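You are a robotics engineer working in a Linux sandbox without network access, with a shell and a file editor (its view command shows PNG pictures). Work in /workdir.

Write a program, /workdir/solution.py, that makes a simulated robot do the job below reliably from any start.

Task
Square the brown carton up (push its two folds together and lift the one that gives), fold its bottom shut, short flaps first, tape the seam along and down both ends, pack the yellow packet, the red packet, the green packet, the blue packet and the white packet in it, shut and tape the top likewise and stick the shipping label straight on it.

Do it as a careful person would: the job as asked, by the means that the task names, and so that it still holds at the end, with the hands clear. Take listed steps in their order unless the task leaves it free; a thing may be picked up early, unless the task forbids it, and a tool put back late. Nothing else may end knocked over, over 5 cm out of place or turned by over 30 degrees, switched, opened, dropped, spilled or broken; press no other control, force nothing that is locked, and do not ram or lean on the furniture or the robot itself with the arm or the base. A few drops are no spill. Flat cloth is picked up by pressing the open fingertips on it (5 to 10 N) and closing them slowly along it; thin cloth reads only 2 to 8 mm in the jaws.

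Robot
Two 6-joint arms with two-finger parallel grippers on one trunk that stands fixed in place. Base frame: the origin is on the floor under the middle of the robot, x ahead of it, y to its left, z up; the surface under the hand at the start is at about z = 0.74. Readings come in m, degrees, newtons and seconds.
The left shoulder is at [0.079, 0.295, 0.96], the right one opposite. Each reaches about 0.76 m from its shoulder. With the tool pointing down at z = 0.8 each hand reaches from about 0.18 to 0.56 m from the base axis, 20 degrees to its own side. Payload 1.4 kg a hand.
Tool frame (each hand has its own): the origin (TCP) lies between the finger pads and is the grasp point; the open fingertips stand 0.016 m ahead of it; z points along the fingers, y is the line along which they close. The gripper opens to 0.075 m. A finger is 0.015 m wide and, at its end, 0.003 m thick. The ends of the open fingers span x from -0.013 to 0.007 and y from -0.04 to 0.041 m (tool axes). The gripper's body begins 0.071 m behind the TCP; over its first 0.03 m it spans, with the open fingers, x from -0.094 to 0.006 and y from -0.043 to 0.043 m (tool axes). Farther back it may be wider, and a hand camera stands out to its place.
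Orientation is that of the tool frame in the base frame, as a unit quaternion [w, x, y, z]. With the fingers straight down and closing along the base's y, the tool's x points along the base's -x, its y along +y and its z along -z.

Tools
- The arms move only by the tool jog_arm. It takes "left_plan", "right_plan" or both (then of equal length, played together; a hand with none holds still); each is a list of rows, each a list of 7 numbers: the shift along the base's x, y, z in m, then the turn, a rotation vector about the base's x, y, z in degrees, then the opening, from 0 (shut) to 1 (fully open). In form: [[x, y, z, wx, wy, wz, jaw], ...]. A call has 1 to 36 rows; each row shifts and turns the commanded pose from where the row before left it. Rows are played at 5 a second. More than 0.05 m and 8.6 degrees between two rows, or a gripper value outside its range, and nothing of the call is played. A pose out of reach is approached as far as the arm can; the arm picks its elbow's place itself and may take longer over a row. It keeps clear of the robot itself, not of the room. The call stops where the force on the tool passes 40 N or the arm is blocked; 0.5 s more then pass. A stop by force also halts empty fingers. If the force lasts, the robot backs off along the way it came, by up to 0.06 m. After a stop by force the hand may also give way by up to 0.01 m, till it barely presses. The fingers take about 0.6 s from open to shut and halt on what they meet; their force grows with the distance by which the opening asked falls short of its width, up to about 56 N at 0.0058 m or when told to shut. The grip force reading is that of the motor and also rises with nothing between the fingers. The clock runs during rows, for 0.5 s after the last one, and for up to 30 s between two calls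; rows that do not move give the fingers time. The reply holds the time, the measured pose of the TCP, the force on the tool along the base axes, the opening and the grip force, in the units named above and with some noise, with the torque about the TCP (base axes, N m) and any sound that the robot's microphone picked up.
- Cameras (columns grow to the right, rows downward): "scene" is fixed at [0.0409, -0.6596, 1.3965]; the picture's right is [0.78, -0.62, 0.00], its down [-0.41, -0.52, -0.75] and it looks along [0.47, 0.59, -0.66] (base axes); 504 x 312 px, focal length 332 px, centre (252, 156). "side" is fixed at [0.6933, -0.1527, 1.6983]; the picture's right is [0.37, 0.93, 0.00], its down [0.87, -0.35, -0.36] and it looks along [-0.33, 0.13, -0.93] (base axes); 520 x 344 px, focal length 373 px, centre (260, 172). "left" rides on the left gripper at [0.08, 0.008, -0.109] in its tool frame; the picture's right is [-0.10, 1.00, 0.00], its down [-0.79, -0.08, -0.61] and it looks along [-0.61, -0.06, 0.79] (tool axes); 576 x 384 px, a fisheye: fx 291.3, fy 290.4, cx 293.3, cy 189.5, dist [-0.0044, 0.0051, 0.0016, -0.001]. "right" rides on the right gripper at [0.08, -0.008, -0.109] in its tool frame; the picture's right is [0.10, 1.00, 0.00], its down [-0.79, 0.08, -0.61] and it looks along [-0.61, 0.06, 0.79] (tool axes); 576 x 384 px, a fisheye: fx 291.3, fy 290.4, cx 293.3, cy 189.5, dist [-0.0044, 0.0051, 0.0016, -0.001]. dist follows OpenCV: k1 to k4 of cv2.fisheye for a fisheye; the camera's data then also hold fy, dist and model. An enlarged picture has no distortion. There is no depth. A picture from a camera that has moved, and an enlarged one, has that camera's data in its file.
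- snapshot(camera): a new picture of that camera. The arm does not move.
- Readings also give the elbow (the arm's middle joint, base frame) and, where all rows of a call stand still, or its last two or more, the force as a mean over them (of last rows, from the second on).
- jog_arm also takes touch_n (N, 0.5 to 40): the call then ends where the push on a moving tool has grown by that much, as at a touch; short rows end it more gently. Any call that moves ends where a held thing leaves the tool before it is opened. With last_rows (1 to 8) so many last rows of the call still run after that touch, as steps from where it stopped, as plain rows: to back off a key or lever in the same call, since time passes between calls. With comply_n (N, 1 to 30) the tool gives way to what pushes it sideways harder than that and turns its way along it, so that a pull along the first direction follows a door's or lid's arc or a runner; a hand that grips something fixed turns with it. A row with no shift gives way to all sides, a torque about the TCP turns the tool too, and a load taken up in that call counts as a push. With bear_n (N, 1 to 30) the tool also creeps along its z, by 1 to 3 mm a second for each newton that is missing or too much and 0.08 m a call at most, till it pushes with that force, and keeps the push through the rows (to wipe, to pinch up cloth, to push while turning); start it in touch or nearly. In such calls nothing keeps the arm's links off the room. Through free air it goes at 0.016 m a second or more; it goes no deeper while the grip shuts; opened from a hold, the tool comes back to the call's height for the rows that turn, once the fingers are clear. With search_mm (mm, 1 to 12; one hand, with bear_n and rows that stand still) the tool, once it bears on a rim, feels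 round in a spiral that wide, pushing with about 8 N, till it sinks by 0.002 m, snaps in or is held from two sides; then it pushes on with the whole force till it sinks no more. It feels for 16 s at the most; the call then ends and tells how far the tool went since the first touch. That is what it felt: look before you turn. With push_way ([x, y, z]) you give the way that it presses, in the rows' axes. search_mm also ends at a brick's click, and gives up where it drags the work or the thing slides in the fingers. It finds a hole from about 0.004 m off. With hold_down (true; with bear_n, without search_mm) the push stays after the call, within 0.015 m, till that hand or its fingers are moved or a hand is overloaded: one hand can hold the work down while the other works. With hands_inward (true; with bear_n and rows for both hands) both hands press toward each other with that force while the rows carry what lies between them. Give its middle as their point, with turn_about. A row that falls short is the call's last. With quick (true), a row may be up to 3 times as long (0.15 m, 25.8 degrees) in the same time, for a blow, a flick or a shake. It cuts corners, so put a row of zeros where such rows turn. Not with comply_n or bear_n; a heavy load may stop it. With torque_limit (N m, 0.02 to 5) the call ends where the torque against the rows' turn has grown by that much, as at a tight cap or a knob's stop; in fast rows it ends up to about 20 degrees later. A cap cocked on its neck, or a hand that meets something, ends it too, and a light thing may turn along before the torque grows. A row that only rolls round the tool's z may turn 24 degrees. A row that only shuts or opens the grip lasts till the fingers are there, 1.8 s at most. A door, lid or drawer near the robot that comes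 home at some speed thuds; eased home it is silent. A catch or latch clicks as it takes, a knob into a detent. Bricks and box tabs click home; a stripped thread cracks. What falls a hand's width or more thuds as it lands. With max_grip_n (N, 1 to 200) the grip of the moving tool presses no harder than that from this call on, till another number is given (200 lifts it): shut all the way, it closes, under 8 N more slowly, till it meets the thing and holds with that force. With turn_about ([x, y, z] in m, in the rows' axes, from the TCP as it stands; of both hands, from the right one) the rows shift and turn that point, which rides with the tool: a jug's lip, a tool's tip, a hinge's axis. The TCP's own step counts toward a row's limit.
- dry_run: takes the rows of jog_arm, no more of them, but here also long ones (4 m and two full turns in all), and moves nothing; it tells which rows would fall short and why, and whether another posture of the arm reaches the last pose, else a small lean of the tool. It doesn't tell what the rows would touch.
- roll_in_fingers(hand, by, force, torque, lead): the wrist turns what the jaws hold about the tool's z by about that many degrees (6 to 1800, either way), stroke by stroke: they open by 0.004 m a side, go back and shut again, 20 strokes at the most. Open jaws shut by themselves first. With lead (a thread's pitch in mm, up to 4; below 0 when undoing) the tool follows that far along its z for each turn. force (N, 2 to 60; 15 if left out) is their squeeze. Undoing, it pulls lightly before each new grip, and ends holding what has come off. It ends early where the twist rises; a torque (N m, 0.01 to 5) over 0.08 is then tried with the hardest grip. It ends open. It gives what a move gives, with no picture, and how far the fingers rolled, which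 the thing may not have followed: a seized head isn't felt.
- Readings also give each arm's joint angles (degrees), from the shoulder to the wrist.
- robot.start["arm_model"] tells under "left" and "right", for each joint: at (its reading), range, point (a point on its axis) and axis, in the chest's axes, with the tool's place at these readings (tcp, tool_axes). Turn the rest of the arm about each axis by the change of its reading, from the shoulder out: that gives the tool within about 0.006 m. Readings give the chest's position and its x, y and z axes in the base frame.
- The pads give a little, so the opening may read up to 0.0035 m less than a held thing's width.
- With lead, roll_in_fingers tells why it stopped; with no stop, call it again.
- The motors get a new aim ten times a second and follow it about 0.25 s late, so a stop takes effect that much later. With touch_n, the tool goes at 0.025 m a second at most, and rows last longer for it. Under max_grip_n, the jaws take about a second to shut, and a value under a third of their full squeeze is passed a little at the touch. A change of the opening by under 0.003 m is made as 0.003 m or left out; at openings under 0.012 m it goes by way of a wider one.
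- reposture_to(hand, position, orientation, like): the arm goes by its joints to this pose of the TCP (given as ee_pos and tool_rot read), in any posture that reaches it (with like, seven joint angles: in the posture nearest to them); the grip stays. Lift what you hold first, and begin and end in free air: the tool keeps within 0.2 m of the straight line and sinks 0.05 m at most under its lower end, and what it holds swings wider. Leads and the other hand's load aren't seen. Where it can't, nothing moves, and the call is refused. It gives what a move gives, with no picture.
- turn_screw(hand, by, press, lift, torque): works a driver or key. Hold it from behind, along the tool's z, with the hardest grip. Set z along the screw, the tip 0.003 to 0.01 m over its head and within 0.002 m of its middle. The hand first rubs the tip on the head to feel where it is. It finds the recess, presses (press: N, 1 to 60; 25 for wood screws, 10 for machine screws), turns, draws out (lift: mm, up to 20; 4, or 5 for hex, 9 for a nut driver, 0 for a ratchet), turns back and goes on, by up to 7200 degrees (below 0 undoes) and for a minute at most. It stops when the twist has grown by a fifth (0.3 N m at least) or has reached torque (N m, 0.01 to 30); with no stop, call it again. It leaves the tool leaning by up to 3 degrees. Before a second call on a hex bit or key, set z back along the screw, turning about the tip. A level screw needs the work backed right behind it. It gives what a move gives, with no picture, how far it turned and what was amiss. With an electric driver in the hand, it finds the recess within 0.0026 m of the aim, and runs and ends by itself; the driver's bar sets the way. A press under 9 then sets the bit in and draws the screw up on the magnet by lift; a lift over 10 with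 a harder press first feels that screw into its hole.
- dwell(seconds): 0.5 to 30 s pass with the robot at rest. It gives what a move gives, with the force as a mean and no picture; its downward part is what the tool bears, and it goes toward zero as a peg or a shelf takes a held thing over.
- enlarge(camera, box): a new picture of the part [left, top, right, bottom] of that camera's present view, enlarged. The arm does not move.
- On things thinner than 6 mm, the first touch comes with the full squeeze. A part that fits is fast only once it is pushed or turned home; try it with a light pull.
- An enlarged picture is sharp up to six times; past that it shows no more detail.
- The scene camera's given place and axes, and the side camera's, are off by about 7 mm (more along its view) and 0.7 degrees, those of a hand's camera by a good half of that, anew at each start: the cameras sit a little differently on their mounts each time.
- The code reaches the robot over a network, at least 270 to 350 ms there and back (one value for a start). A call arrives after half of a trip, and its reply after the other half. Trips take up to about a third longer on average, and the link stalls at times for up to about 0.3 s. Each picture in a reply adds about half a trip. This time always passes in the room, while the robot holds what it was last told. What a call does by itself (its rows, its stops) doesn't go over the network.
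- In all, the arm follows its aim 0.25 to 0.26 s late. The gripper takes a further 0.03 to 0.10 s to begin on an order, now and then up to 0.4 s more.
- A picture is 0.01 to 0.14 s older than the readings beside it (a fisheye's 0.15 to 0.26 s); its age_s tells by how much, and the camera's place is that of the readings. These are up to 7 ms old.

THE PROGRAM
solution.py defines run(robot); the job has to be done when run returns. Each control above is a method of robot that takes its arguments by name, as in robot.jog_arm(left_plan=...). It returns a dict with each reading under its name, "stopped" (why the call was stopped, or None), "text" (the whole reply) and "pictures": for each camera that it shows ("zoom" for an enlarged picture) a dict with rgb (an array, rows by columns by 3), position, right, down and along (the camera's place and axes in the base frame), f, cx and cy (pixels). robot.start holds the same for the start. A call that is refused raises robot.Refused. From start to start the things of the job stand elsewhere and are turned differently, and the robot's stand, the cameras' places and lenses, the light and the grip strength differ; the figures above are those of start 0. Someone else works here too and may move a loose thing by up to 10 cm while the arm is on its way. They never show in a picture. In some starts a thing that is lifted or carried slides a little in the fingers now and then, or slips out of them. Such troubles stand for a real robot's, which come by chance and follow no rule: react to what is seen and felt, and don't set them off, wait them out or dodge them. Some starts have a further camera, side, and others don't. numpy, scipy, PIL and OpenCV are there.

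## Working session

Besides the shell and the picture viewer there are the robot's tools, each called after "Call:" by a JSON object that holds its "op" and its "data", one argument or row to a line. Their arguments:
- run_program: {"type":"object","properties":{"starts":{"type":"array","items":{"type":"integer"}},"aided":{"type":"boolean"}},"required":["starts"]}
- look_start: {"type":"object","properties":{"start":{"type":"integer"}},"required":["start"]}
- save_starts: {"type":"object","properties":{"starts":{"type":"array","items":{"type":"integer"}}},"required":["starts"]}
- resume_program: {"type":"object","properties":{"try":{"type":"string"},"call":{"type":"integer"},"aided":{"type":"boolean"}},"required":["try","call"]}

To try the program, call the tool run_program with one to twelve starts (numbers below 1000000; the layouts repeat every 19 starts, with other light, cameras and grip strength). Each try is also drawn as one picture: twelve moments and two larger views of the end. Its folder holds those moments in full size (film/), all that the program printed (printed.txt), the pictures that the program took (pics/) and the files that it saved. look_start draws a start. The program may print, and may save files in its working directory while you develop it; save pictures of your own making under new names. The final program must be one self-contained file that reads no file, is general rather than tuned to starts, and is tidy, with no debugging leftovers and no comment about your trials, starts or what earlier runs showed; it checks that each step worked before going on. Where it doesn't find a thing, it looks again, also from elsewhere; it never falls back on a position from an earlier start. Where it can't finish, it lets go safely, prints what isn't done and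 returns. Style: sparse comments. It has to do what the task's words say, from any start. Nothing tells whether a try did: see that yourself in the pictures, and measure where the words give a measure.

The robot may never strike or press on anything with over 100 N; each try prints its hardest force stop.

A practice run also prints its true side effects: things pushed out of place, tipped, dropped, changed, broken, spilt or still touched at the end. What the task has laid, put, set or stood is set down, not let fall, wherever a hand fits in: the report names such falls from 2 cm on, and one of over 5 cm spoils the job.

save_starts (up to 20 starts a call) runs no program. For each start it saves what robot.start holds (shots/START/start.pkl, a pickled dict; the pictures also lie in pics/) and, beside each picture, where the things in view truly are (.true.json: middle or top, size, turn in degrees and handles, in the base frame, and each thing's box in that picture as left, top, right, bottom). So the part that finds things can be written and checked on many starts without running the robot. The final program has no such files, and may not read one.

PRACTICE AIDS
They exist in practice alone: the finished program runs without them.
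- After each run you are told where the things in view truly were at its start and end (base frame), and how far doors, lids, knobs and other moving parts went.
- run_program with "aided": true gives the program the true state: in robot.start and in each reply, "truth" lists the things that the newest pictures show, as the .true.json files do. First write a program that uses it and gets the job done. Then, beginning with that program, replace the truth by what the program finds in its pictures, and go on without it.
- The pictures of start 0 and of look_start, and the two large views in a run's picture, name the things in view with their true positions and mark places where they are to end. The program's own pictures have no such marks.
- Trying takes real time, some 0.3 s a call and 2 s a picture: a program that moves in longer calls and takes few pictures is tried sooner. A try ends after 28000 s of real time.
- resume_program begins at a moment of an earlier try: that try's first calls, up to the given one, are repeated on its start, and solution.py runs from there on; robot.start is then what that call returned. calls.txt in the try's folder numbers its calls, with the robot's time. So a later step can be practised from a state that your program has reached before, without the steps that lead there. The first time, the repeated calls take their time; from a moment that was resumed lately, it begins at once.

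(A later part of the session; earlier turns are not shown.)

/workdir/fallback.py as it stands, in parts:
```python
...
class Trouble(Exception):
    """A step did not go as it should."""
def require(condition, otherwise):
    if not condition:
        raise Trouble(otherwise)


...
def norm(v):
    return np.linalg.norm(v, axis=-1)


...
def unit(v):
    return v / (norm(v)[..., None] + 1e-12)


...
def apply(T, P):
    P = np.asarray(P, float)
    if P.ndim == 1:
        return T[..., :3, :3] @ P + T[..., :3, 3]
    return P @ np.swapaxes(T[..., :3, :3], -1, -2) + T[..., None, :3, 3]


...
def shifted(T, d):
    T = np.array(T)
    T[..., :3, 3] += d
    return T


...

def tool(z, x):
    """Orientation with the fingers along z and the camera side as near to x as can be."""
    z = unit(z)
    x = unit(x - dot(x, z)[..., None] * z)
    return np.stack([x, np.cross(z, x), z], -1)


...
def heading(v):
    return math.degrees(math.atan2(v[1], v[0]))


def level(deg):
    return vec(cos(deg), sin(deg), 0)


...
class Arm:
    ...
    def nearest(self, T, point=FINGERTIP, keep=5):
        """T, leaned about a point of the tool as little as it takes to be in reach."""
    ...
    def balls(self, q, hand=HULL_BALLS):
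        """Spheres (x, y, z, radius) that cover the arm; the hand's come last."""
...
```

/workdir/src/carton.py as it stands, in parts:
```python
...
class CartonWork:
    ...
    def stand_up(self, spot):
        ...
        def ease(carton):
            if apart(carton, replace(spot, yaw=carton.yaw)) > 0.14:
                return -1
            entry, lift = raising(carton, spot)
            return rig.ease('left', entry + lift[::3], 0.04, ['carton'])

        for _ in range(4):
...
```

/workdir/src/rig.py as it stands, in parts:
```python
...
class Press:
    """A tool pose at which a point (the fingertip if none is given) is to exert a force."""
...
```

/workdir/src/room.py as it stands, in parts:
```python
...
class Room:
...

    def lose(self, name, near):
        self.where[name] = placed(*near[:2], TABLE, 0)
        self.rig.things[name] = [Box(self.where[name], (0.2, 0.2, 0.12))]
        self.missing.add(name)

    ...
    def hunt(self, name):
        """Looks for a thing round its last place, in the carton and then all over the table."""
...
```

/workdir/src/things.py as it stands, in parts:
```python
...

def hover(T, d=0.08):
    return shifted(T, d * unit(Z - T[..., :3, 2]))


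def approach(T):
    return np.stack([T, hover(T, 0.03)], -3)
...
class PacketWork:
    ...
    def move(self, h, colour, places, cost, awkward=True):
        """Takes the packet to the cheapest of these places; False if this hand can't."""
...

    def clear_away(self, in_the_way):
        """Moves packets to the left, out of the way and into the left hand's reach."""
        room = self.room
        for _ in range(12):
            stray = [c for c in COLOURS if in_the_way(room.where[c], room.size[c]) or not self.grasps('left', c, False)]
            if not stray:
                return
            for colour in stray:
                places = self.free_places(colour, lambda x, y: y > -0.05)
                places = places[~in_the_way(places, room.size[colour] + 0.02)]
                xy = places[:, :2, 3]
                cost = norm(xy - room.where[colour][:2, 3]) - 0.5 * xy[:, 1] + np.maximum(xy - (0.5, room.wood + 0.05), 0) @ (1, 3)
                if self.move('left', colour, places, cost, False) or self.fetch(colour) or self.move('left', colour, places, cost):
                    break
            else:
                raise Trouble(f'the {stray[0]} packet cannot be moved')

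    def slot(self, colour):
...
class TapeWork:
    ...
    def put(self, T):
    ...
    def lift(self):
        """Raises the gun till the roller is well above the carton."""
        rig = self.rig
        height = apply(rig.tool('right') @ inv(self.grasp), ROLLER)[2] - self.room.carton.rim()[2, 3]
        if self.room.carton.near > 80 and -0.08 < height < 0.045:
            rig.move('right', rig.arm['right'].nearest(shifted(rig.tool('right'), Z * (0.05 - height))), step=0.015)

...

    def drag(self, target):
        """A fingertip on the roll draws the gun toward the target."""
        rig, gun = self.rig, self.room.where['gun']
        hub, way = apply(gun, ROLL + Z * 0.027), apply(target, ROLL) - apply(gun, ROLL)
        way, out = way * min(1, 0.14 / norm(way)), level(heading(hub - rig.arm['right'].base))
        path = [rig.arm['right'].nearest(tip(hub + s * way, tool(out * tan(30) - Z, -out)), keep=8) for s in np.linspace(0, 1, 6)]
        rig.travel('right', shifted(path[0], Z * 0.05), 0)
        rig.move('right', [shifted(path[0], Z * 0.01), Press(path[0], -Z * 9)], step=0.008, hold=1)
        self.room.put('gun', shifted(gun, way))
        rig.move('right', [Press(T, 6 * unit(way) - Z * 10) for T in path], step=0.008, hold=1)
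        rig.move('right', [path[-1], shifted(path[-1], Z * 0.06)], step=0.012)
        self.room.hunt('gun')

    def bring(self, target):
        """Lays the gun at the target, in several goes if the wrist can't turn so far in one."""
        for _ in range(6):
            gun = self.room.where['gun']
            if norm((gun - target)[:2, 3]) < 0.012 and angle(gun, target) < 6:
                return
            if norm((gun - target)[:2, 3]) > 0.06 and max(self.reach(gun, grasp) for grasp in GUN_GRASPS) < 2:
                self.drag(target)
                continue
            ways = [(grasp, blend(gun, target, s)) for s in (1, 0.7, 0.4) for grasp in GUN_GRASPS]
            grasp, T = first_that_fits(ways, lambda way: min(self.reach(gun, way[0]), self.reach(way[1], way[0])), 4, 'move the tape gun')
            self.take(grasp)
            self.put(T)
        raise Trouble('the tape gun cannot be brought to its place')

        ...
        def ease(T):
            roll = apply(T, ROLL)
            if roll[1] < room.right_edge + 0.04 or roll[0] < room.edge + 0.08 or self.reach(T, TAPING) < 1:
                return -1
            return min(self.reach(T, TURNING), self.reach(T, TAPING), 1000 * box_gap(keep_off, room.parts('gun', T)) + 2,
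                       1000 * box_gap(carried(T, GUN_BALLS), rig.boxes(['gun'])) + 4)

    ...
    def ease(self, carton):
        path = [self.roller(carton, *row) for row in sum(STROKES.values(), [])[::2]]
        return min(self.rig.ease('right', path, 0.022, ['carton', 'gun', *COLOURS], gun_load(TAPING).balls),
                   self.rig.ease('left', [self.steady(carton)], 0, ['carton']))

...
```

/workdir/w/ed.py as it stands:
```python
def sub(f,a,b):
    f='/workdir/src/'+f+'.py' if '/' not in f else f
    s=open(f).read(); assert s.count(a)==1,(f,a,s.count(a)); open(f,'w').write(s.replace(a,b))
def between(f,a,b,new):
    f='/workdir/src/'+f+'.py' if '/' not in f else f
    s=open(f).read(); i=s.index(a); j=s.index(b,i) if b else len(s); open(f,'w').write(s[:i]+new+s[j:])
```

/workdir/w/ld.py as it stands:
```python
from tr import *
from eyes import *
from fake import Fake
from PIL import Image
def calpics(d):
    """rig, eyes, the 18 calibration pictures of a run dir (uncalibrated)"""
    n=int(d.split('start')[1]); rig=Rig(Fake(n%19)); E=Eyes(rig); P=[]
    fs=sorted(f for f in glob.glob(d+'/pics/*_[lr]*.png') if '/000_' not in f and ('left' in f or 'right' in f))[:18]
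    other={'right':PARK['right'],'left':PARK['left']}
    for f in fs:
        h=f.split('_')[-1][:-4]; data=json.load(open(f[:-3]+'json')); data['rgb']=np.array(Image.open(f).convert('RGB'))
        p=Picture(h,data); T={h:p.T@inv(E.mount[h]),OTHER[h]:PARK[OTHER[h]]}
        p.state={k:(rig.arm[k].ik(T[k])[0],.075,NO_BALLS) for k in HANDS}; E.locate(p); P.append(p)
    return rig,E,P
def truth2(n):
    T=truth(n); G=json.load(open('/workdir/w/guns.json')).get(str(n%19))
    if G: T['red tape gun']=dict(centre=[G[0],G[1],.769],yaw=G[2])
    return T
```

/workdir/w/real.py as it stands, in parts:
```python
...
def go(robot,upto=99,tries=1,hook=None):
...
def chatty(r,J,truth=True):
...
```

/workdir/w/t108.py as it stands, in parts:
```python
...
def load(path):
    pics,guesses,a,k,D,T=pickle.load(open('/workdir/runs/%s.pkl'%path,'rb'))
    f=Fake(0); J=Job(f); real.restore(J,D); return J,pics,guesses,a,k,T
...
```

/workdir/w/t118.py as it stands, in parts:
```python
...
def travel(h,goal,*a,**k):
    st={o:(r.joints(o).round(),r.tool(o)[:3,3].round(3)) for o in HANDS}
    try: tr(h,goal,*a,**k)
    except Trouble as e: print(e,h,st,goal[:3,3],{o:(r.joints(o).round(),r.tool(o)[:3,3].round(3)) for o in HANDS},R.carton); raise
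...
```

```bash
cd /workdir/w; cat > /tmp/e.py <<'E'
from ed import *
sub('carton','''            return rig.ease('left', entry + lift[::3], 0.04, ['carton'])
''','''            arms = [rig.arm[h].balls(rig.arm[h].ik(T)[0]) for h, T in zip(HANDS, (entry[0], PARK['right']))]
            return min(rig.ease('left', entry + lift[::3], 0.04, ['carton']), 1000 * gap(*arms) - 28)
''')
sub('room','''    def lose(self, name, near):''','''    def drag(self, h, name, top, way):
        """A fingertip on a thing's top draws it this way along the table."""
        rig, out = self.rig, level(heading(top - self.rig.arm[h].base))
        path = [rig.arm[h].nearest(tip(top + s * way, tool(out * tan(30) - Z, -out)), keep=8) for s in np.linspace(0, 1, 6)]
        rig.travel(h, rig.arm[h].nearest(hover(path[0], 0.05)), 0)
        rig.move(h, [hover(path[0], 0.01), Press(path[0], -Z * 8)], step=0.008, hold=1)
        self.put(name, shifted(self.where[name], way))
        rig.move(h, [Press(T, 5 * unit(way) - Z * 9) for T in path], step=0.008, hold=1)
        rig.move(h, [path[-1], hover(path[-1], 0.06)], step=0.012)
        self.hunt(name)

    def lose(self, name, near):''')
between('things','''    def drag(self, target):''','''    def bring(self, target):''','')
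sub('things','''                self.drag(target)
''','''                way = apply(target, ROLL) - apply(gun, ROLL)
                self.room.drag('right', 'gun', apply(gun, ROLL + Z * 0.027), way * min(1, 0.14 / norm(way)))
''')
sub('things','''def hover(T, d=0.08):
    return shifted(T, d * unit(Z - T[..., :3, 2]))


''','')
sub('geo','''def tool(z, x):''','''def hover(T, d=0.08):
    return shifted(T, d * unit(Z - T[..., :3, 2]))


def tool(z, x):''')
sub('things','''                raise Trouble(f'the {stray[0]} packet cannot be moved')
''','''                self.draw_in(max(stray, key=lambda c: room.where[c][0, 3]))
        raise Trouble('the packets cannot be cleared away')
''')
sub('things','''    def clear_away(self, in_the_way):''','''    def draw_in(self, colour):
        """Drags a packet that is too far off to be taken."""
        top = apply(self.room.where[colour], Z * self.room.size[colour][2] / 2)
        ways = {h: (self.rig.arm[h].base - top) * (1, 1, 0) for h in HANDS}
        h = min(HANDS, key=lambda h: norm(ways[h]))
        require(norm(ways[h]) > 0.55, f'the {colour} packet cannot be moved')
        self.room.drag(h, colour, top, 0.06 * unit(ways[h]))

    def clear_away(self, in_the_way):''')
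E
PYTHONPATH=. python3 /tmp/e.py; grep -n -B3 -A3 "^SLOTS" ../src/things.py | head; sed -n '/^SLOTS/,/^def approach/p' ../src/things.py; timeout 400 python3 sim.py 1049 1058 1071 4 18 | sed 's/| l\?[YRGBW]\? \?r[YRGBW] //g' | cut -c1-230
```

```text
2-
3-# ---------------------------------------------------------------- packets
4-
5:SLOTS = {  # along and across the carton, roll; the pitch of the tool and where it holds the packet
6-    'yellow': (0.06, 0.031, 12, 20, 0.024), 'red': (0.06, -0.031, -7, 20, 0.024),
7-    'green': (-0.042, 0.031, 12, -3, -0.024), 'blue': (-0.042, -0.031, -5, -3, -0.024), 'white': (0.005, 0, 0, 2, 0)}
8-
SLOTS = {  # along and across the carton, roll; the pitch of the tool and where it holds the packet
    'yellow': (0.06, 0.031, 12, 20, 0.024), 'red': (0.06, -0.031, -7, 20, 0.024),
    'green': (-0.042, 0.031, 12, -3, -0.024), 'blue': (-0.042, -0.031, -5, -3, -0.024), 'white': (0.005, 0, 0, 2, 0)}


def approach(T):
1049 e0.31 w0.20 | lY lG rW lW | | slide(0.47 -0.26 -60) | slide(0.41 -0.18 -40) | | slide(0.42 -0.18 -75) | | | | | | | t [1043] cpu 21
1058 e0.31 w0.15 | lY lG rW lW | drag(0.45 -0.28 -60) | slide(0.47 -0.28 -70) | slide(0.42 -0.16 -40) | | slide(0.42 -0.18 -75) | | | | | | | t [1080] cpu 21
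1071 e0.26 w0.20 | lY lG rW lW | | | | | slide(0.42 -0.18 -75) | | | | | | | t [988] cpu 16
4 e0.31 w0.30 lW | | | slide(0.41 -0.18 -40) | | slide(0.42 -0.18 -75) | | | | | | | t [1016] cpu 17
18 e0.32 w0.15 | lY lG rW lW | drag(0.47 -0.28 -90) | | slide(0.41 -0.18 -40) | | slide(0.42 -0.18 -75) | | | | | | | t [1050] cpu 16
```

```bash
cd /workdir; cat > solution.py <<'E'
import sys; sys.path.insert(0,'/workdir/w')
from real import *
def hook(r,J):
    w=J.rig.weigh
    def weigh(h,T): w(h,T); print('   weight %.2f'%J.rig.load[h].weight)
    J.rig.weigh=weigh
    import things as th
    c0=th.coloured
    def coloured(*a): v=c0(*a); print('   coloured %.2f'%v); return v
    th.coloured=coloured
    if S=='42':
        ca=J.packets.clear_away; n=[0]
        def clear_away(f):
            if not n[0]: n[0]=1; p=J.rig.play; chatty(r,J,False); J.packets.draw_in('white'); J.rig.play=p
            ca(f)
        J.packets.clear_away=clear_away
def run(robot): go(robot,18,4,hook)
E
cd w; python3 build.py /workdir/fallback.py
```

```text
2437 lines; unused: ['bearings', 'run']
undefined: []
long lines: []
```

Call:
{"op": "run_program", "data": {
  "starts": [42,43,44,45,46,47,48,50,51,52,55,56],
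  "aided": true
}}

```text
start 42: the program ran to its end; ended at 1931 s after 980 calls; force stops 0; side effects: none; picture: runs/106_start42/film.png
truly, at the start (base frame, m): brown carton middle [0.446, -0.067, 0.742], turned -57.0 degrees; yellow packet middle [0.403, 0.17, 0.757], turned -82.0 degrees; brown carton inside top [0.409, -0.091, 0.828], turned -57.0 degrees; red packet middle [0.551, 0.263, 0.757], turned -97.0 degrees; green packet middle [0.506, 0.14, 0.757], turned 127.0 degrees; blue packet middle [0.406, 0.273, 0.757], turned -180.0 degrees; white packet middle [0.679, -0.049, 0.757], turned 74.0 degrees; shipping label middle [0.661, 0.161, 0.815], turned -68.0 degrees; brown carton back bottom flap middle [0.462, -0.26, 0.752], turned to 0.0 degrees (shut 90.0, open 0.0); red tape gun middle [0.518, -0.46, 0.769], turned 7.0 degrees; brown carton right bottom flap middle [0.484, -0.287, 0.745], turned to -0.0 degrees (shut 90.0, open 0.0); brown carton left top flap middle [0.502, 0.012, 0.749], turned to 0.0 degrees (shut 90.0, open 0.0); brown carton left wall middle [0.427, -0.037, 0.749], turned to 2.0 degrees (shut 90.0, open 0.0); brown carton front bottom flap middle [0.368, -0.118, 0.742], turned to 0.0 degrees (shut 90.0, open 0.0); brown carton back wall middle [0.54, -0.208, 0.752], turned to 178.0 degrees (shut 90.0, open 0.0); brown carton left bottom flap middle [0.352, -0.087, 0.749], turned to 0.0 degrees (shut 90.0, open 0.0)
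truly, at the end (base frame, m): brown carton middle [0.508, -0.115, 0.792], turned -41.0 degrees; shipping label middle [0.432, -0.217, 0.845], turned -129.0 degrees; brown carton back wall middle [0.396, -0.248, 0.792], turned to 91.2 degrees (shut 90.0, open 0.0); brown carton back top flap middle [0.424, -0.216, 0.843], turned to 90.1 degrees (shut 90.0, open 0.0); red tape gun middle [0.516, -0.463, 0.769], turned 8.0 degrees; brown carton right top flap middle [0.511, -0.234, 0.839], turned to 89.8 degrees (shut 90.0, open 0.0); brown carton left top flap middle [0.393, -0.129, 0.839], turned to 89.8 degrees (shut 90.0, open 0.0); brown carton right wall middle [0.544, -0.262, 0.792], turned to 88.8 degrees (shut 90.0, open 0.0); black pommel middle [0.593, 0.498, 0.754], turned 180.0 degrees; brown carton front top flap middle [0.479, -0.148, 0.843], turned to 90.0 degrees (shut 90.0, open 0.0); guide bush middle [0.593, 0.56, 0.749], turned -90.0 degrees; brown carton left wall middle [0.36, -0.102, 0.792], turned to 88.8 degrees (shut 90.0, open 0.0); plunger middle [0.593, 0.63, 0.786], turned -90.0 degrees
truly, parts that move: brown carton back bottom flap turns from 90 (shut) to 0 (open) degrees: 0 at the start, -7.9 to 90.3 on the way, 90 at the end; brown carton right bottom flap turns from 90 (shut) to 0 (open) degrees: -0 at the start, -0 to 121.6 on the way, 89.7 at the end; brown carton left top flap turns from 90 (shut) to 0 (open) degrees: 0 at the start, 0 to 106.1 on the way, 89.8 at the end; brown carton left wall turns from 90 (shut) to 0 (open) degrees: 2 at the start, 2 to 135 on the way, 88.8 at the end; brown carton front bottom flap turns from 90 (shut) to 0 (open) degrees: 0 at the start, -1.5 to 90.3 on the way, 90 at the end; brown carton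 back wall turns from 90 (shut) to 0 (open) degrees: 178 at the start, 45 to 178 on the way, 91.2 at the end; brown carton left bottom flap turns from 90 (shut) to 0 (open) degrees: 0 at the start, 0 to 122.3 on the way, 89.7 at the end; brown carton front top flap turns from 90 (shut) to 0 (open) degrees: 0 at the start, -7.8 to 90.1 on the way, 90 at the end

start 43: the program ran to its end; ended at 988 s after 508 calls; force stops 0; side effects: none; picture: runs/106_start43/film.png
truly, at the start (base frame, m): brown carton middle [0.415, -0.193, 0.742], turned -93.0 degrees; yellow packet middle [0.315, 0.009, 0.757], turned 111.0 degrees; brown carton inside top [0.371, -0.191, 0.828], turned -93.0 degrees; red packet middle [0.354, 0.14, 0.757], turned 165.0 degrees; green packet middle [0.471, 0.009, 0.757], turned 63.0 degrees; blue packet middle [0.453, 0.129, 0.757], turned -85.0 degrees; white packet middle [0.639, -0.169, 0.757], turned -111.0 degrees; shipping label middle [0.706, 0.071, 0.815], turned -119.0 degrees; brown carton left bottom flap middle [0.327, -0.153, 0.749], turned to 0.0 degrees (shut 90.0, open 0.0); brown carton front bottom flap middle [0.321, -0.188, 0.742], turned to 0.0 degrees (shut 90.0, open 0.0); brown carton left wall middle [0.417, -0.158, 0.749], turned to 2.0 degrees (shut 90.0, open 0.0); brown carton back bottom flap middle [0.312, -0.357, 0.752], turned to 0.0 degrees (shut 90.0, open 0.0); brown carton back wall middle [0.405, -0.363, 0.752], turned to 178.0 degrees (shut 90.0, open 0.0); brown carton left top flap middle [0.507, -0.163, 0.749], turned to 0.0 degrees (shut 90.0, open 0.0); brown carton front top flap middle [0.509, -0.199, 0.742], turned to 0.0 degrees (shut 90.0, open 0.0); brown carton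 right bottom flap middle [0.314, -0.393, 0.745], turned to -0.0 degrees (shut 90.0, open 0.0)
truly, at the end (base frame, m): brown carton middle [0.487, -0.104, 0.792], turned -41.0 degrees; yellow packet middle [0.386, 0.018, 0.757], turned -177.0 degrees; brown carton inside top [0.43, -0.17, 0.748], turned -41.0 degrees; red packet middle [0.354, 0.14, 0.757], turned 165.0 degrees; green packet middle [0.504, 0.225, 0.757], turned 140.0 degrees; blue packet middle [0.453, 0.129, 0.757], turned -85.0 degrees; white packet middle [0.351, 0.225, 0.757], turned -20.0 degrees; shipping label middle [0.706, 0.071, 0.815], turned -119.0 degrees; brown carton left wall middle [0.341, -0.092, 0.792], turned to 87.8 degrees (shut 90.0, open 0.0); brown carton left top flap middle [0.341, -0.093, 0.882], turned to 1.2 degrees (shut 90.0, open 0.0); brown carton left bottom flap middle [0.374, -0.119, 0.746], turned to 89.9 degrees (shut 90.0, open 0.0); brown carton front top flap middle [0.487, -0.105, 0.886], turned to 0.9 degrees (shut 90.0, open 0.0); brown carton front bottom flap middle [0.459, -0.137, 0.742], turned to 90.2 degrees (shut 90.0, open 0.0); brown carton back bottom flap middle [0.407, -0.207, 0.742], turned to 90.2 degrees (shut 90.0, open 0.0); brown carton back wall middle [0.378, -0.24, 0.792], turned to 92.2 degrees (shut 90.0, open 0.0); brown carton back top flap middle [0.379, -0.239, 0.886], turned to 0.8 degrees (shut 90.0, open 0.0)
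truly, parts that move: brown carton left bottom flap turns from 90 (shut) to 0 (open) degrees: 0 at the start, 0 to 115 on the way, 89.9 at the end; brown carton front bottom flap turns from 90 (shut) to 0 (open) degrees: 0 at the start, 0 to 90.3 on the way, 90.2 at the end; brown carton left wall turns from 90 (shut) to 0 (open) degrees: 2 at the start, 2 to 135 on the way, 87.8 at the end; brown carton back bottom flap turns from 90 (shut) to 0 (open) degrees: 0 at the start, -8.7 to 90.3 on the way, 90.2 at the end; brown carton back wall turns from 90 (shut) to 0 (open) degrees: 178 at the start, 45 to 178 on the way, 92.2 at the end; brown carton left top flap turns from 90 (shut) to 0 (open) degrees: 0 at the start, 0 to 3.3 on the way, 1.2 at the end; brown carton front top flap turns from 90 (shut) to 0 (open) degrees: 0 at the start, -7.8 to 3.3 on the way, 0.9 at the end; brown carton right bottom flap turns from 90 (shut) to 0 (open) degrees: -0 at the start, -0 to 119 on the way, 89.9 at the end

start 44: the program ran to its end; ended at 2654 s after 1386 calls; force stops 0; side effects: ct label is still touched; picture: runs/106_start44/film.png
truly, at the start (base frame, m): brown carton middle [0.452, -0.197, 0.742], turned -81.0 degrees; yellow packet middle [0.281, 0.019, 0.757], turned 164.0 degrees; brown carton inside top [0.408, -0.205, 0.828], turned -81.0 degrees; red packet middle [0.317, 0.161, 0.757], turned -106.0 degrees; green packet middle [0.43, 0.013, 0.757], turned -40.0 degrees; blue packet middle [0.451, 0.133, 0.757], turned -14.0 degrees; white packet middle [0.605, -0.12, 0.757], turned -80.0 degrees; shipping label middle [0.638, 0.049, 0.815], turned -97.0 degrees; brown carton left bottom flap middle [0.357, -0.177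, 0.749], turned to 0.0 degrees (shut 90.0, open 0.0); brown carton front bottom flap middle [0.359, -0.213, 0.742], turned to 0.0 degrees (shut 90.0, open 0.0); brown carton left wall middle [0.446, -0.163, 0.749], turned to 2.0 degrees (shut 90.0, open 0.0); brown carton back bottom flap middle [0.387, -0.38, 0.752], turned to 0.0 degrees (shut 90.0, open 0.0); brown carton left top flap middle [0.535, -0.148, 0.749], turned to 0.0 degrees (shut 90.0, open 0.0); brown carton front top flap middle [0.544, -0.182, 0.742], turned to 0.0 degrees (shut 90.0, open 0.0); brown carton back wall middle [0.479, -0.365, 0.752], turned to 178.0 degrees (shut 90.0, open 0.0); brown carton back top flap middle [0.572, -0.35, 0.752], turned to 0.0 degrees (shut 90.0, open 0.0)
truly, at the end (base frame, m): brown carton middle [0.494, -0.082, 0.792], turned -33.0 degrees; green packet middle [0.437, -0.103, 0.764], turned 146.0 degrees; shipping label middle [0.302, 0.128, 0.817], turned -114.0 degrees; brown carton left wall middle [0.345, -0.088, 0.792], turned to 89.3 degrees (shut 90.0, open 0.0); brown carton left top flap middle [0.381, -0.112, 0.839], turned to 89.9 degrees (shut 90.0, open 0.0); brown carton front top flap middle [0.47, -0.118, 0.843], turned to 90.2 degrees (shut 90.0, open 0.0); red tape gun middle [0.365, -0.582, 0.769], turned 19.0 degrees; brown carton back top flap middle [0.423, -0.192, 0.843], turned to 90.1 degrees (shut 90.0, open 0.0); brown carton back wall middle [0.4, -0.228, 0.792], turned to 90.7 degrees (shut 90.0, open 0.0); black pommel middle [0.493, 0.398, 0.754], turned 180.0 degrees; label feeder middle [0.664, 0.046, 0.777], turned -97.0 degrees; brown carton right top flap middle [0.512, -0.199, 0.839], turned to 89.9 degrees (shut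 90.0, open 0.0); black pommel middle [0.573, 0.398, 0.754], turned 180.0 degrees; guide bush middle [0.493, 0.46, 0.749], turned -90.0 degrees; brown carton right wall middle [0.548, -0.222, 0.792], turned to 89.3 degrees (shut 90.0, open 0.0); guide bush middle [0.573, 0.46, 0.749], turned -90.0 degrees
truly, parts that move: brown carton left bottom flap turns from 90 (shut) to 0 (open) degrees: 0 at the start, 0 to 123.4 on the way, 89.7 at the end; brown carton front bottom flap turns from 90 (shut) to 0 (open) degrees: 0 at the start, -0.1 to 90.3 on the way, 90 at the end; brown carton left wall turns from 90 (shut) to 0 (open) degrees: 2 at the start, 2 to 135 on the way, 89.3 at the end; brown carton back bottom flap turns from 90 (shut) to 0 (open) degrees: 0 at the start, -8.1 to 90.3 on the way, 90 at the end; brown carton left top flap turns from 90 (shut) to 0 (open) degrees: 0 at the start, 0 to 105.8 on the way, 89.9 at the end; brown carton front top flap turns from 90 (shut) to 0 (open) degrees: 0 at the start, -8.2 to 90.3 on the way, 90.2 at the end; brown carton back wall turns from 90 (shut) to 0 (open) degrees: 178 at the start, 45 to 178 on the way, 90.7 at the end; brown carton back top flap turns from 90 (shut) to 0 (open) degrees: 0 at the start, -0.8 to 90.3 on the way, 90.1 at the end

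start 45: the program ran to its end; ended at 2089 s after 1076 calls; force stops 0; side effects: none; picture: runs/106_start45/film.png
truly, at the start (base frame, m): brown carton middle [0.281, -0.166, 0.742], turned -94.0 degrees; yellow packet middle [0.199, 0.052, 0.757], turned 10.0 degrees; brown carton inside top [0.236, -0.163, 0.828], turned -94.0 degrees; red packet middle [0.342, 0.185, 0.757], turned 63.0 degrees; green packet middle [0.321, 0.049, 0.757], turned 26.0 degrees; blue packet middle [0.206, 0.214, 0.757], turned -143.0 degrees; white packet middle [0.481, -0.099, 0.757], turned -91.0 degrees; shipping label middle [0.53, 0.044, 0.815], turned -59.0 degrees; brown carton left top flap middle [0.373, -0.137, 0.749], turned to 0.0 degrees (shut 90.0, open 0.0); brown carton front top flap middle [0.374, -0.172, 0.742], turned to 0.0 degrees (shut 90.0, open 0.0); brown carton left wall middle [0.283, -0.131, 0.749], turned to 2.0 degrees (shut 90.0, open 0.0); brown carton left bottom flap middle [0.193, -0.124, 0.749], turned to 0.0 degrees (shut 90.0, open 0.0); brown carton back top flap middle [0.362, -0.342, 0.752], turned to 0.0 degrees (shut 90.0, open 0.0); brown carton front bottom flap middle [0.187, -0.159, 0.742], turned to 0.0 degrees (shut 90.0, open 0.0); brown carton back wall middle [0.269, -0.335, 0.752], turned to 178.0 degrees (shut 90.0, open 0.0); label feeder middle [0.552, 0.058, 0.777], turned -59.0 degrees
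truly, at the end (base frame, m): brown carton middle [0.41, -0.164, 0.792], turned -43.0 degrees; shipping label middle [0.39, -0.199, 0.845], turned -133.0 degrees; red tape gun middle [0.299, -0.55, 0.769], turned 9.0 degrees; brown carton back top flap middle [0.326, -0.264, 0.843], turned to 90.0 degrees (shut 90.0, open 0.0); brown carton back wall middle [0.296, -0.296, 0.792], turned to 92.3 degrees (shut 90.0, open 0.0); guide bush middle [0.393, 0.46, 0.749], turned -90.0 degrees; plunger middle [0.393, 0.53, 0.786], turned -90.0 degrees; black pommel middle [0.393, 0.398, 0.754], turned 180.0 degrees; brown carton right top flap middle [0.41, -0.285, 0.839], turned to 89.8 degrees (shut 90.0, open 0.0); brown carton right wall middle [0.442, -0.313, 0.792], turned to 87.7 degrees (shut 90.0, open 0.0); guide bush middle [0.473, 0.46, 0.749], turned -90.0 degrees; plunger middle [0.473, 0.53, 0.786], turned -90.0 degrees; black pommel middle [0.473, 0.398, 0.754], turned 180.0 degrees; brown carton front top flap middle [0.38, -0.196, 0.843], turned to 90.0 degrees (shut 90.0, open 0.0); brown carton left top flap middle [0.296, -0.176, 0.839], turned to 89.8 degrees (shut 90.0, open 0.0); guide bush middle [0.553, 0.46, 0.749], turned -90.0 degrees
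truly, parts that move: brown carton left top flap turns from 90 (shut) to 0 (open) degrees: 0 at the start, 0 to 108 on the way, 89.8 at the end; brown carton front top flap turns from 90 (shut) to 0 (open) degrees: 0 at the start, -11.3 to 90.3 on the way, 90 at the end; brown carton left wall turns from 90 (shut) to 0 (open) degrees: 2 at the start, 2 to 135 on the way, 87.7 at the end; brown carton left bottom flap turns from 90 (shut) to 0 (open) degrees: 0 at the start, 0 to 113.7 on the way, 89.7 at the end; brown carton back top flap turns from 90 (shut) to 0 (open) degrees: 0 at the start, -0.9 to 90.3 on the way, 90 at the end; brown carton front bottom flap turns from 90 (shut) to 0 (open) degrees: 0 at the start, -1 to 90.3 on the way, 90 at the end; brown carton back wall turns from 90 (shut) to 0 (open) degrees: 178 at the start, 45 to 178 on the way, 92.3 at the end; brown carton right wall turns from 90 (shut) to 0 (open) degrees: 2 at the start, 2 to 135 on the way, 87.7 at the end

start 46: the program ran to its end; ended at 1887 s after 994 calls; force stops 1, the hardest at 52 N; side effects: none; picture: runs/106_start46/film.png
truly, at the start (base frame, m): brown carton middle [0.35, -0.063, 0.742], turned -88.0 degrees; yellow packet middle [0.24, 0.153, 0.757], turned 110.0 degrees; brown carton inside top [0.305, -0.064, 0.828], turned -88.0 degrees; red packet middle [0.259, 0.277, 0.757], turned 118.0 degrees; green packet middle [0.428, 0.183, 0.757], turned -59.0 degrees; blue packet middle [0.415, 0.299, 0.757], turned 162.0 degrees; white packet middle [0.58, 0.033, 0.757], turned -71.0 degrees; shipping label middle [0.604, 0.192, 0.815], turned -100.0 degrees; brown carton left bottom flap middle [0.258, -0.031, 0.749], turned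 to 0.0 degrees (shut 90.0, open 0.0); brown carton front bottom flap middle [0.256, -0.066, 0.742], turned to 0.0 degrees (shut 90.0, open 0.0); brown carton left wall middle [0.348, -0.028, 0.749], turned to 2.0 degrees (shut 90.0, open 0.0); brown carton left top flap middle [0.438, -0.024, 0.749], turned to 0.0 degrees (shut 90.0, open 0.0); brown carton front top flap middle [0.443, -0.059, 0.742], turned to 0.0 degrees (shut 90.0, open 0.0); brown carton back bottom flap middle [0.262, -0.236, 0.752], turned to 0.0 degrees (shut 90.0, open 0.0); brown carton back wall middle [0.356, -0.232, 0.752], turned to 178.0 degrees (shut 90.0, open 0.0); brown carton back top flap middle [0.45, -0.229, 0.752], turned to 0.0 degrees (shut 90.0, open 0.0)
truly, at the end (base frame, m): brown carton middle [0.515, -0.109, 0.792], turned -41.0 degrees; shipping label middle [0.436, -0.206, 0.845], turned -130.0 degrees; red tape gun middle [0.392, -0.436, 0.769], turned 1.0 degrees; black pommel middle [0.443, 0.548, 0.754], turned 180.0 degrees; guide bush middle [0.443, 0.61, 0.749], turned -90.0 degrees; brown carton back wall middle [0.405, -0.244, 0.792], turned to 91.3 degrees (shut 90.0, open 0.0); brown carton back top flap middle [0.433, -0.211, 0.843], turned to 90.1 degrees (shut 90.0, open 0.0); black pommel middle [0.523, 0.548, 0.754], turned 180.0 degrees; plunger middle [0.443, 0.68, 0.786], turned -90.0 degrees; guide bush middle [0.523, 0.61, 0.749], turned -90.0 degrees; brown carton right top flap middle [0.519, -0.228, 0.839], turned to 89.9 degrees (shut 90.0, open 0.0); brown carton left top flap middle [0.401, -0.125, 0.839], turned to 89.9 degrees (shut 90.0, open 0.0); plunger middle [0.523, 0.68, 0.786], turned -90.0 degrees; black pommel middle [0.603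, 0.548, 0.754], turned 180.0 degrees; brown carton front top flap middle [0.487, -0.142, 0.843], turned to 90.1 degrees (shut 90.0, open 0.0); brown carton left wall middle [0.367, -0.097, 0.792], turned to 88.7 degrees (shut 90.0, open 0.0)
truly, parts that move: brown carton left bottom flap turns from 90 (shut) to 0 (open) degrees: 0 at the start, -0.1 to 108.9 on the way, 89.7 at the end; brown carton front bottom flap turns from 90 (shut) to 0 (open) degrees: 0 at the start, -17.4 to 90.3 on the way, 90 at the end; brown carton left wall turns from 90 (shut) to 0 (open) degrees: 2 at the start, 2 to 135 on the way, 88.7 at the end; brown carton left top flap turns from 90 (shut) to 0 (open) degrees: 0 at the start, 0 to 105.8 on the way, 89.9 at the end; brown carton front top flap turns from 90 (shut) to 0 (open) degrees: 0 at the start, -8.5 to 90.3 on the way, 90.1 at the end; brown carton back bottom flap turns from 90 (shut) to 0 (open) degrees: 0 at the start, -21.4 to 90.3 on the way, 90 at the end; brown carton back wall turns from 90 (shut) to 0 (open) degrees: 178 at the start, 45 to 178 on the way, 91.3 at the end; brown carton back top flap turns from 90 (shut) to 0 (open) degrees: 0 at the start, -0.4 to 90.3 on the way, 90.1 at the end

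start 47: the program ran to its end; ended at 1622 s after 792 calls; force stops 0; side effects: none; picture: runs/106_start47/film.png
truly, at the start (base frame, m): brown carton middle [0.348, -0.108, 0.742], turned -79.0 degrees; yellow packet middle [0.282, 0.106, 0.757], turned -69.0 degrees; brown carton inside top [0.305, -0.117, 0.828], turned -79.0 degrees; red packet middle [0.283, 0.23, 0.757], turned -49.0 degrees; green packet middle [0.412, 0.115, 0.757], turned 154.0 degrees; blue packet middle [0.394, 0.293, 0.757], turned -76.0 degrees; white packet middle [0.529, -0.028, 0.757], turned -70.0 degrees; shipping label middle [0.544, 0.173, 0.815], turned -101.0 degrees; brown carton left bottom flap middle [0.253, -0.091, 0.749], turned to 0.0 degrees (shut 90.0, open 0.0); brown carton front bottom flap middle [0.256, -0.126, 0.742], turned to 0.0 degrees (shut 90.0, open 0.0); brown carton left wall middle [0.342, -0.074, 0.749], turned to 2.0 degrees (shut 90.0, open 0.0); brown carton left top flap middle [0.43, -0.056, 0.749], turned to 0.0 degrees (shut 90.0, open 0.0); brown carton front top flap middle [0.44, -0.09, 0.742], turned to 0.0 degrees (shut 90.0, open 0.0); label feeder middle [0.569, 0.168, 0.777], turned -101.0 degrees; brown carton back bottom flap middle [0.289, -0.293, 0.752], turned to 0.0 degrees (shut 90.0, open 0.0); black pommel middle [0.443, 0.498, 0.754], turned 180.0 degrees
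truly, at the end (base frame, m): brown carton middle [0.506, -0.108, 0.792], turned -40.0 degrees; shipping label middle [0.426, -0.211, 0.845], turned -130.0 degrees; black pommel middle [0.443, 0.498, 0.754], turned 180.0 degrees; guide bush middle [0.443, 0.56, 0.749], turned -90.0 degrees; brown carton back wall middle [0.397, -0.243, 0.792], turned to 90.8 degrees (shut 90.0, open 0.0); red tape gun middle [0.484, -0.498, 0.769], turned 2.0 degrees; plunger middle [0.443, 0.63, 0.786], turned -90.0 degrees; brown carton back top flap middle [0.424, -0.21, 0.843], turned to 90.2 degrees (shut 90.0, open 0.0); black pommel middle [0.523, 0.498, 0.754], turned 180.0 degrees; guide bush middle [0.523, 0.56, 0.749], turned -90.0 degrees; brown carton right top flap middle [0.512, -0.227, 0.839], turned to 89.9 degrees (shut 90.0, open 0.0); plunger middle [0.523, 0.63, 0.786], turned -90.0 degrees; brown carton left top flap middle [0.392, -0.125, 0.839], turned to 89.9 degrees (shut 90.0, open 0.0); brown carton right wall middle [0.545, -0.254, 0.792], turned to 89.2 degrees (shut 90.0, open 0.0); black pommel middle [0.603, 0.498, 0.754], turned 180.0 degrees; brown carton front top flap middle [0.479, -0.142, 0.843], turned to 90.1 degrees (shut 90.0, open 0.0)
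truly, parts that move: brown carton left bottom flap turns from 90 (shut) to 0 (open) degrees: 0 at the start, 0 to 118.6 on the way, 89.7 at the end; brown carton front bottom flap turns from 90 (shut) to 0 (open) degrees: 0 at the start, -0.5 to 90.3 on the way, 90 at the end; brown carton left wall turns from 90 (shut) to 0 (open) degrees: 2 at the start, 2 to 135 on the way, 89.2 at the end; brown carton left top flap turns from 90 (shut) to 0 (open) degrees: 0 at the start, 0 to 106 on the way, 89.9 at the end; brown carton front top flap turns from 90 (shut) to 0 (open) degrees: 0 at the start, -8 to 90.3 on the way, 90.1 at the end; brown carton back bottom flap turns from 90 (shut) to 0 (open) degrees: 0 at the start, -7.9 to 90.3 on the way, 90 at the end; brown carton back wall turns from 90 (shut) to 0 (open) degrees: 178 at the start, 45 to 178 on the way, 90.8 at the end; brown carton back top flap turns from 90 (shut) to 0 (open) degrees: 0 at the start, -2.1 to 90.3 on the way, 90.2 at the end

start 48: the program ran to its end; ended at 1663 s after 834 calls; force stops 0; side effects: none; picture: runs/106_start48/film.png
truly, at the start (base frame, m): brown carton middle [0.392, -0.066, 0.742], turned -72.0 degrees; yellow packet middle [0.336, 0.105, 0.757], turned -1.0 degrees; brown carton inside top [0.349, -0.079, 0.828], turned -72.0 degrees; red packet middle [0.393, 0.21, 0.757], turned -61.0 degrees; green packet middle [0.54, 0.125, 0.757], turned 115.0 degrees; blue packet middle [0.556, 0.329, 0.757], turned 123.0 degrees; white packet middle [0.61, -0.027, 0.757], turned -96.0 degrees; shipping label middle [0.709, 0.185, 0.815], turned -72.0 degrees; red tape gun middle [0.509, -0.399, 0.769], turned -2.0 degrees; brown carton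 right bottom flap middle [0.369, -0.288, 0.745], turned to -0.0 degrees (shut 90.0, open 0.0); brown carton back bottom flap middle [0.354, -0.256, 0.752], turned to 0.0 degrees (shut 90.0, open 0.0); brown carton back wall middle [0.444, -0.227, 0.752], turned to 178.0 degrees (shut 90.0, open 0.0); brown carton back top flap middle [0.533, -0.199, 0.752], turned to 0.0 degrees (shut 90.0, open 0.0); black pommel middle [0.543, 0.548, 0.754], turned 180.0 degrees; guide bush middle [0.543, 0.61, 0.749], turned -90.0 degrees; brown carton front bottom flap middle [0.302, -0.094, 0.742], turned to 0.0 degrees (shut 90.0, open 0.0)
truly, at the end (base frame, m): brown carton middle [0.518, -0.127, 0.792], turned -38.0 degrees; shipping label middle [0.443, -0.238, 0.845], turned -127.0 degrees; brown carton back wall middle [0.416, -0.267, 0.792], turned to 92.3 degrees (shut 90.0, open 0.0); brown carton back top flap middle [0.443, -0.233, 0.843], turned to 90.1 degrees (shut 90.0, open 0.0); red tape gun middle [0.502, -0.409, 0.769], turned -2.0 degrees; black pommel middle [0.543, 0.548, 0.754], turned 180.0 degrees; brown carton right top flap middle [0.528, -0.247, 0.839], turned to 89.9 degrees (shut 90.0, open 0.0); brown carton left top flap middle [0.406, -0.147, 0.839], turned to 89.9 degrees (shut 90.0, open 0.0); guide bush middle [0.543, 0.61, 0.749], turned -90.0 degrees; brown carton front top flap middle [0.492, -0.161, 0.843], turned to 90.1 degrees (shut 90.0, open 0.0); brown carton left wall middle [0.371, -0.121, 0.792], turned to 87.7 degrees (shut 90.0, open 0.0); plunger middle [0.543, 0.68, 0.786], turned -90.0 degrees; black pommel middle [0.623, 0.548, 0.754], turned 180.0 degrees
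truly, parts that move: brown carton right bottom flap turns from 90 (shut) to 0 (open) degrees: -0 at the start, -0 to 118.2 on the way, 89.7 at the end; brown carton back bottom flap turns from 90 (shut) to 0 (open) degrees: 0 at the start, -7.6 to 90.3 on the way, 90 at the end; brown carton back wall turns from 90 (shut) to 0 (open) degrees: 178 at the start, 45 to 178 on the way, 92.3 at the end; brown carton back top flap turns from 90 (shut) to 0 (open) degrees: 0 at the start, -2.7 to 90.3 on the way, 90.1 at the end; brown carton front bottom flap turns from 90 (shut) to 0 (open) degrees: 0 at the start, -1.5 to 90.3 on the way, 90 at the end; brown carton left wall turns from 90 (shut) to 0 (open) degrees: 2 at the start, 2 to 135 on the way, 87.7 at the end; brown carton left bottom flap turns from 90 (shut) to 0 (open) degrees: 0 at the start, 0 to 119.9 on the way, 89.7 at the end; brown carton left top flap turns from 90 (shut) to 0 (open) degrees: 0 at the start, 0 to 105.7 on the way, 89.9 at the end

start 50: the program ran to its end; ended at 1863 s after 986 calls; force stops 3, the hardest at 53 N; side effects: ct carton left top is still touched; ct carton front top is still touched; white packet was let fall 5 cm into its place; picture: runs/106_start50/film.png
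truly, at the start (base frame, m): brown carton middle [0.331, -0.112, 0.742], turned -69.0 degrees; yellow packet middle [0.237, 0.094, 0.757], turned -118.0 degrees; brown carton inside top [0.289, -0.128, 0.828], turned -69.0 degrees; red packet middle [0.251, 0.258, 0.757], turned -127.0 degrees; green packet middle [0.381, 0.134, 0.757], turned -98.0 degrees; blue packet middle [0.445, 0.249, 0.757], turned -7.0 degrees; white packet middle [0.458, 0.118, 0.757], turned -93.0 degrees; shipping label middle [0.6, 0.171, 0.815], turned -116.0 degrees; brown carton left wall middle [0.318, -0.08, 0.749], turned to 2.0 degrees (shut 90.0, open 0.0); brown carton left bottom flap middle [0.234, -0.112, 0.749], turned to 0.0 degrees (shut 90.0, open 0.0); brown carton left top flap middle [0.402, -0.047, 0.749], turned to 0.0 degrees (shut 90.0, open 0.0); brown carton front bottom flap middle [0.243, -0.146, 0.742], turned to 0.0 degrees (shut 90.0, open 0.0); brown carton front top flap middle [0.418, -0.079, 0.742], turned to 0.0 degrees (shut 90.0, open 0.0); brown carton back wall middle [0.392, -0.271, 0.752], turned to 178.0 degrees (shut 90.0, open 0.0); brown carton back bottom flap middle [0.304, -0.305, 0.752], turned to 0.0 degrees (shut 90.0, open 0.0); brown carton back top flap middle [0.479, -0.237, 0.752], turned to 0.0 degrees (shut 90.0, open 0.0)
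truly, at the end (base frame, m): brown carton middle [0.387, -0.158, 0.792], turned -6.0 degrees; yellow packet middle [0.443, -0.216, 0.764], turned -8.0 degrees; brown carton inside top [0.377, -0.245, 0.748], turned -6.0 degrees; red packet middle [0.429, -0.277, 0.764], turned 174.0 degrees; green packet middle [0.354, -0.206, 0.794], turned 174.0 degrees; blue packet middle [0.333, -0.274, 0.764], turned 174.0 degrees; white packet middle [0.37, -0.268, 0.806], turned 166.0 degrees; shipping label middle [0.6, 0.171, 0.815], turned -116.0 degrees; brown carton right top flap middle [0.498, -0.258, 0.882], turned to 1.3 degrees (shut 90.0, open 0.0); brown carton left top flap middle [0.241, -0.23, 0.879], turned to -22.3 degrees (shut 90.0, open 0.0); brown carton right wall middle [0.499, -0.258, 0.792], turned to 89.5 degrees (shut 90.0, open 0.0); brown carton left wall middle [0.257, -0.232, 0.792], turned to 89.5 degrees (shut 90.0, open 0.0); brown carton right bottom flap middle [0.456, -0.254, 0.745], turned to 89.7 degrees (shut 90.0, open 0.0); brown carton front top flap middle [0.383, -0.192, 0.869], turned to 52.6 degrees (shut 90.0, open 0.0); brown carton left bottom flap middle [0.3, -0.236, 0.745], turned to 89.7 degrees (shut 90.0, open 0.0); brown carton back top flap middle [0.369, -0.331, 0.886], turned to 0.7 degrees (shut 90.0, open 0.0)
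truly, parts that move: brown carton left wall turns from 90 (shut) to 0 (open) degrees: 2 at the start, 2 to 135 on the way, 89.5 at the end; brown carton left bottom flap turns from 90 (shut) to 0 (open) degrees: 0 at the start, 0 to 116 on the way, 89.7 at the end; brown carton left top flap turns from 90 (shut) to 0 (open) degrees: 0 at the start, -32.9 to 2.1 on the way, -22.3 at the end; brown carton front bottom flap turns from 90 (shut) to 0 (open) degrees: 0 at the start, -0.7 to 90.3 on the way, 90 at the end; brown carton front top flap turns from 90 (shut) to 0 (open) degrees: 0 at the start, -7.7 to 88.1 on the way, 52.6 at the end; brown carton back wall turns from 90 (shut) to 0 (open) degrees: 178 at the start, 45 to 178 on the way, 90.5 at the end; brown carton back bottom flap turns from 90 (shut) to 0 (open) degrees: 0 at the start, -7.6 to 90.3 on the way, 90 at the end; brown carton back top flap turns from 90 (shut) to 0 (open) degrees: 0 at the start, -2.5 to 3.2 on the way, 0.7 at the end

start 51: the program ran to its end; ended at 1547 s after 740 calls; force stops 0; side effects: none; picture: runs/106_start51/film.png
truly, at the start (base frame, m): brown carton middle [0.36, -0.137, 0.742], turned -99.0 degrees; yellow packet middle [0.298, 0.08, 0.757], turned -147.0 degrees; brown carton inside top [0.316, -0.13, 0.828], turned -99.0 degrees; red packet middle [0.28, 0.185, 0.757], turned -19.0 degrees; green packet middle [0.424, 0.063, 0.757], turned -55.0 degrees; blue packet middle [0.51, 0.239, 0.757], turned 91.0 degrees; white packet middle [0.578, -0.065, 0.757], turned -101.0 degrees; shipping label middle [0.54, 0.11, 0.815], turned -94.0 degrees; brown carton left bottom flap middle [0.277, -0.088, 0.749], turned to 0.0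 degrees (shut 90.0, open 0.0); brown carton front bottom flap middle [0.268, -0.123, 0.742], turned to 0.0 degrees (shut 90.0, open 0.0); brown carton left wall middle [0.366, -0.102, 0.749], turned to 2.0 degrees (shut 90.0, open 0.0); label feeder middle [0.566, 0.108, 0.777], turned -94.0 degrees; brown carton left top flap middle [0.455, -0.116, 0.749], turned to 0.0 degrees (shut 90.0, open 0.0); brown carton back bottom flap middle [0.242, -0.291, 0.752], turned to 0.0 degrees (shut 90.0, open 0.0); black pommel middle [0.443, 0.448, 0.754], turned 180.0 degrees; brown carton front top flap middle [0.453, -0.151, 0.742], turned to 0.0 degrees (shut 90.0, open 0.0)
truly, at the end (base frame, m): brown carton middle [0.503, -0.116, 0.792], turned -39.0 degrees; shipping label middle [0.428, -0.221, 0.845], turned -128.0 degrees; red tape gun middle [0.411, -0.517, 0.769], turned 3.0 degrees; black pommel middle [0.443, 0.448, 0.754], turned 180.0 degrees; guide bush middle [0.443, 0.51, 0.749], turned -90.0 degrees; plunger middle [0.443, 0.58, 0.786], turned -90.0 degrees; brown carton back wall middle [0.398, -0.255, 0.792], turned to 92.0 degrees (shut 90.0, open 0.0); brown carton back top flap middle [0.425, -0.221, 0.843], turned to 90.1 degrees (shut 90.0, open 0.0); black pommel middle [0.523, 0.448, 0.754], turned 180.0 degrees; guide bush middle [0.523, 0.51, 0.749], turned -90.0 degrees; plunger middle [0.523, 0.58, 0.786], turned -90.0 degrees; brown carton right top flap middle [0.511, -0.236, 0.839], turned to 89.9 degrees (shut 90.0, open 0.0); brown carton left top flap middle [0.39, -0.135, 0.839], turned to 89.9 degrees (shut 90.0, open 0.0); black pommel middle [0.603, 0.448, 0.754], turned 180.0 degrees; brown carton front top flap middle [0.476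, -0.15, 0.843], turned to 90.1 degrees (shut 90.0, open 0.0); guide bush middle [0.603, 0.51, 0.749], turned -90.0 degrees
truly, parts that move: brown carton left bottom flap turns from 90 (shut) to 0 (open) degrees: 0 at the start, 0 to 119.2 on the way, 89.7 at the end; brown carton front bottom flap turns from 90 (shut) to 0 (open) degrees: 0 at the start, 0 to 90.3 on the way, 90 at the end; brown carton left wall turns from 90 (shut) to 0 (open) degrees: 2 at the start, 2 to 135 on the way, 88 at the end; brown carton left top flap turns from 90 (shut) to 0 (open) degrees: 0 at the start, 0 to 106.3 on the way, 89.9 at the end; brown carton back bottom flap turns from 90 (shut) to 0 (open) degrees: 0 at the start, -7.9 to 90.3 on the way, 90 at the end; brown carton front top flap turns from 90 (shut) to 0 (open) degrees: 0 at the start, -8.1 to 90.3 on the way, 90.1 at the end; brown carton right bottom flap turns from 90 (shut) to 0 (open) degrees: -0 at the start, -0 to 118.5 on the way, 89.7 at the end; brown carton back wall turns from 90 (shut) to 0 (open) degrees: 178 at the start, 45 to 178 on the way, 92 at the end

start 52: the program ran to its end; ended at 1678 s after 872 calls; force stops 0; side effects: none; picture: runs/106_start52/film.png
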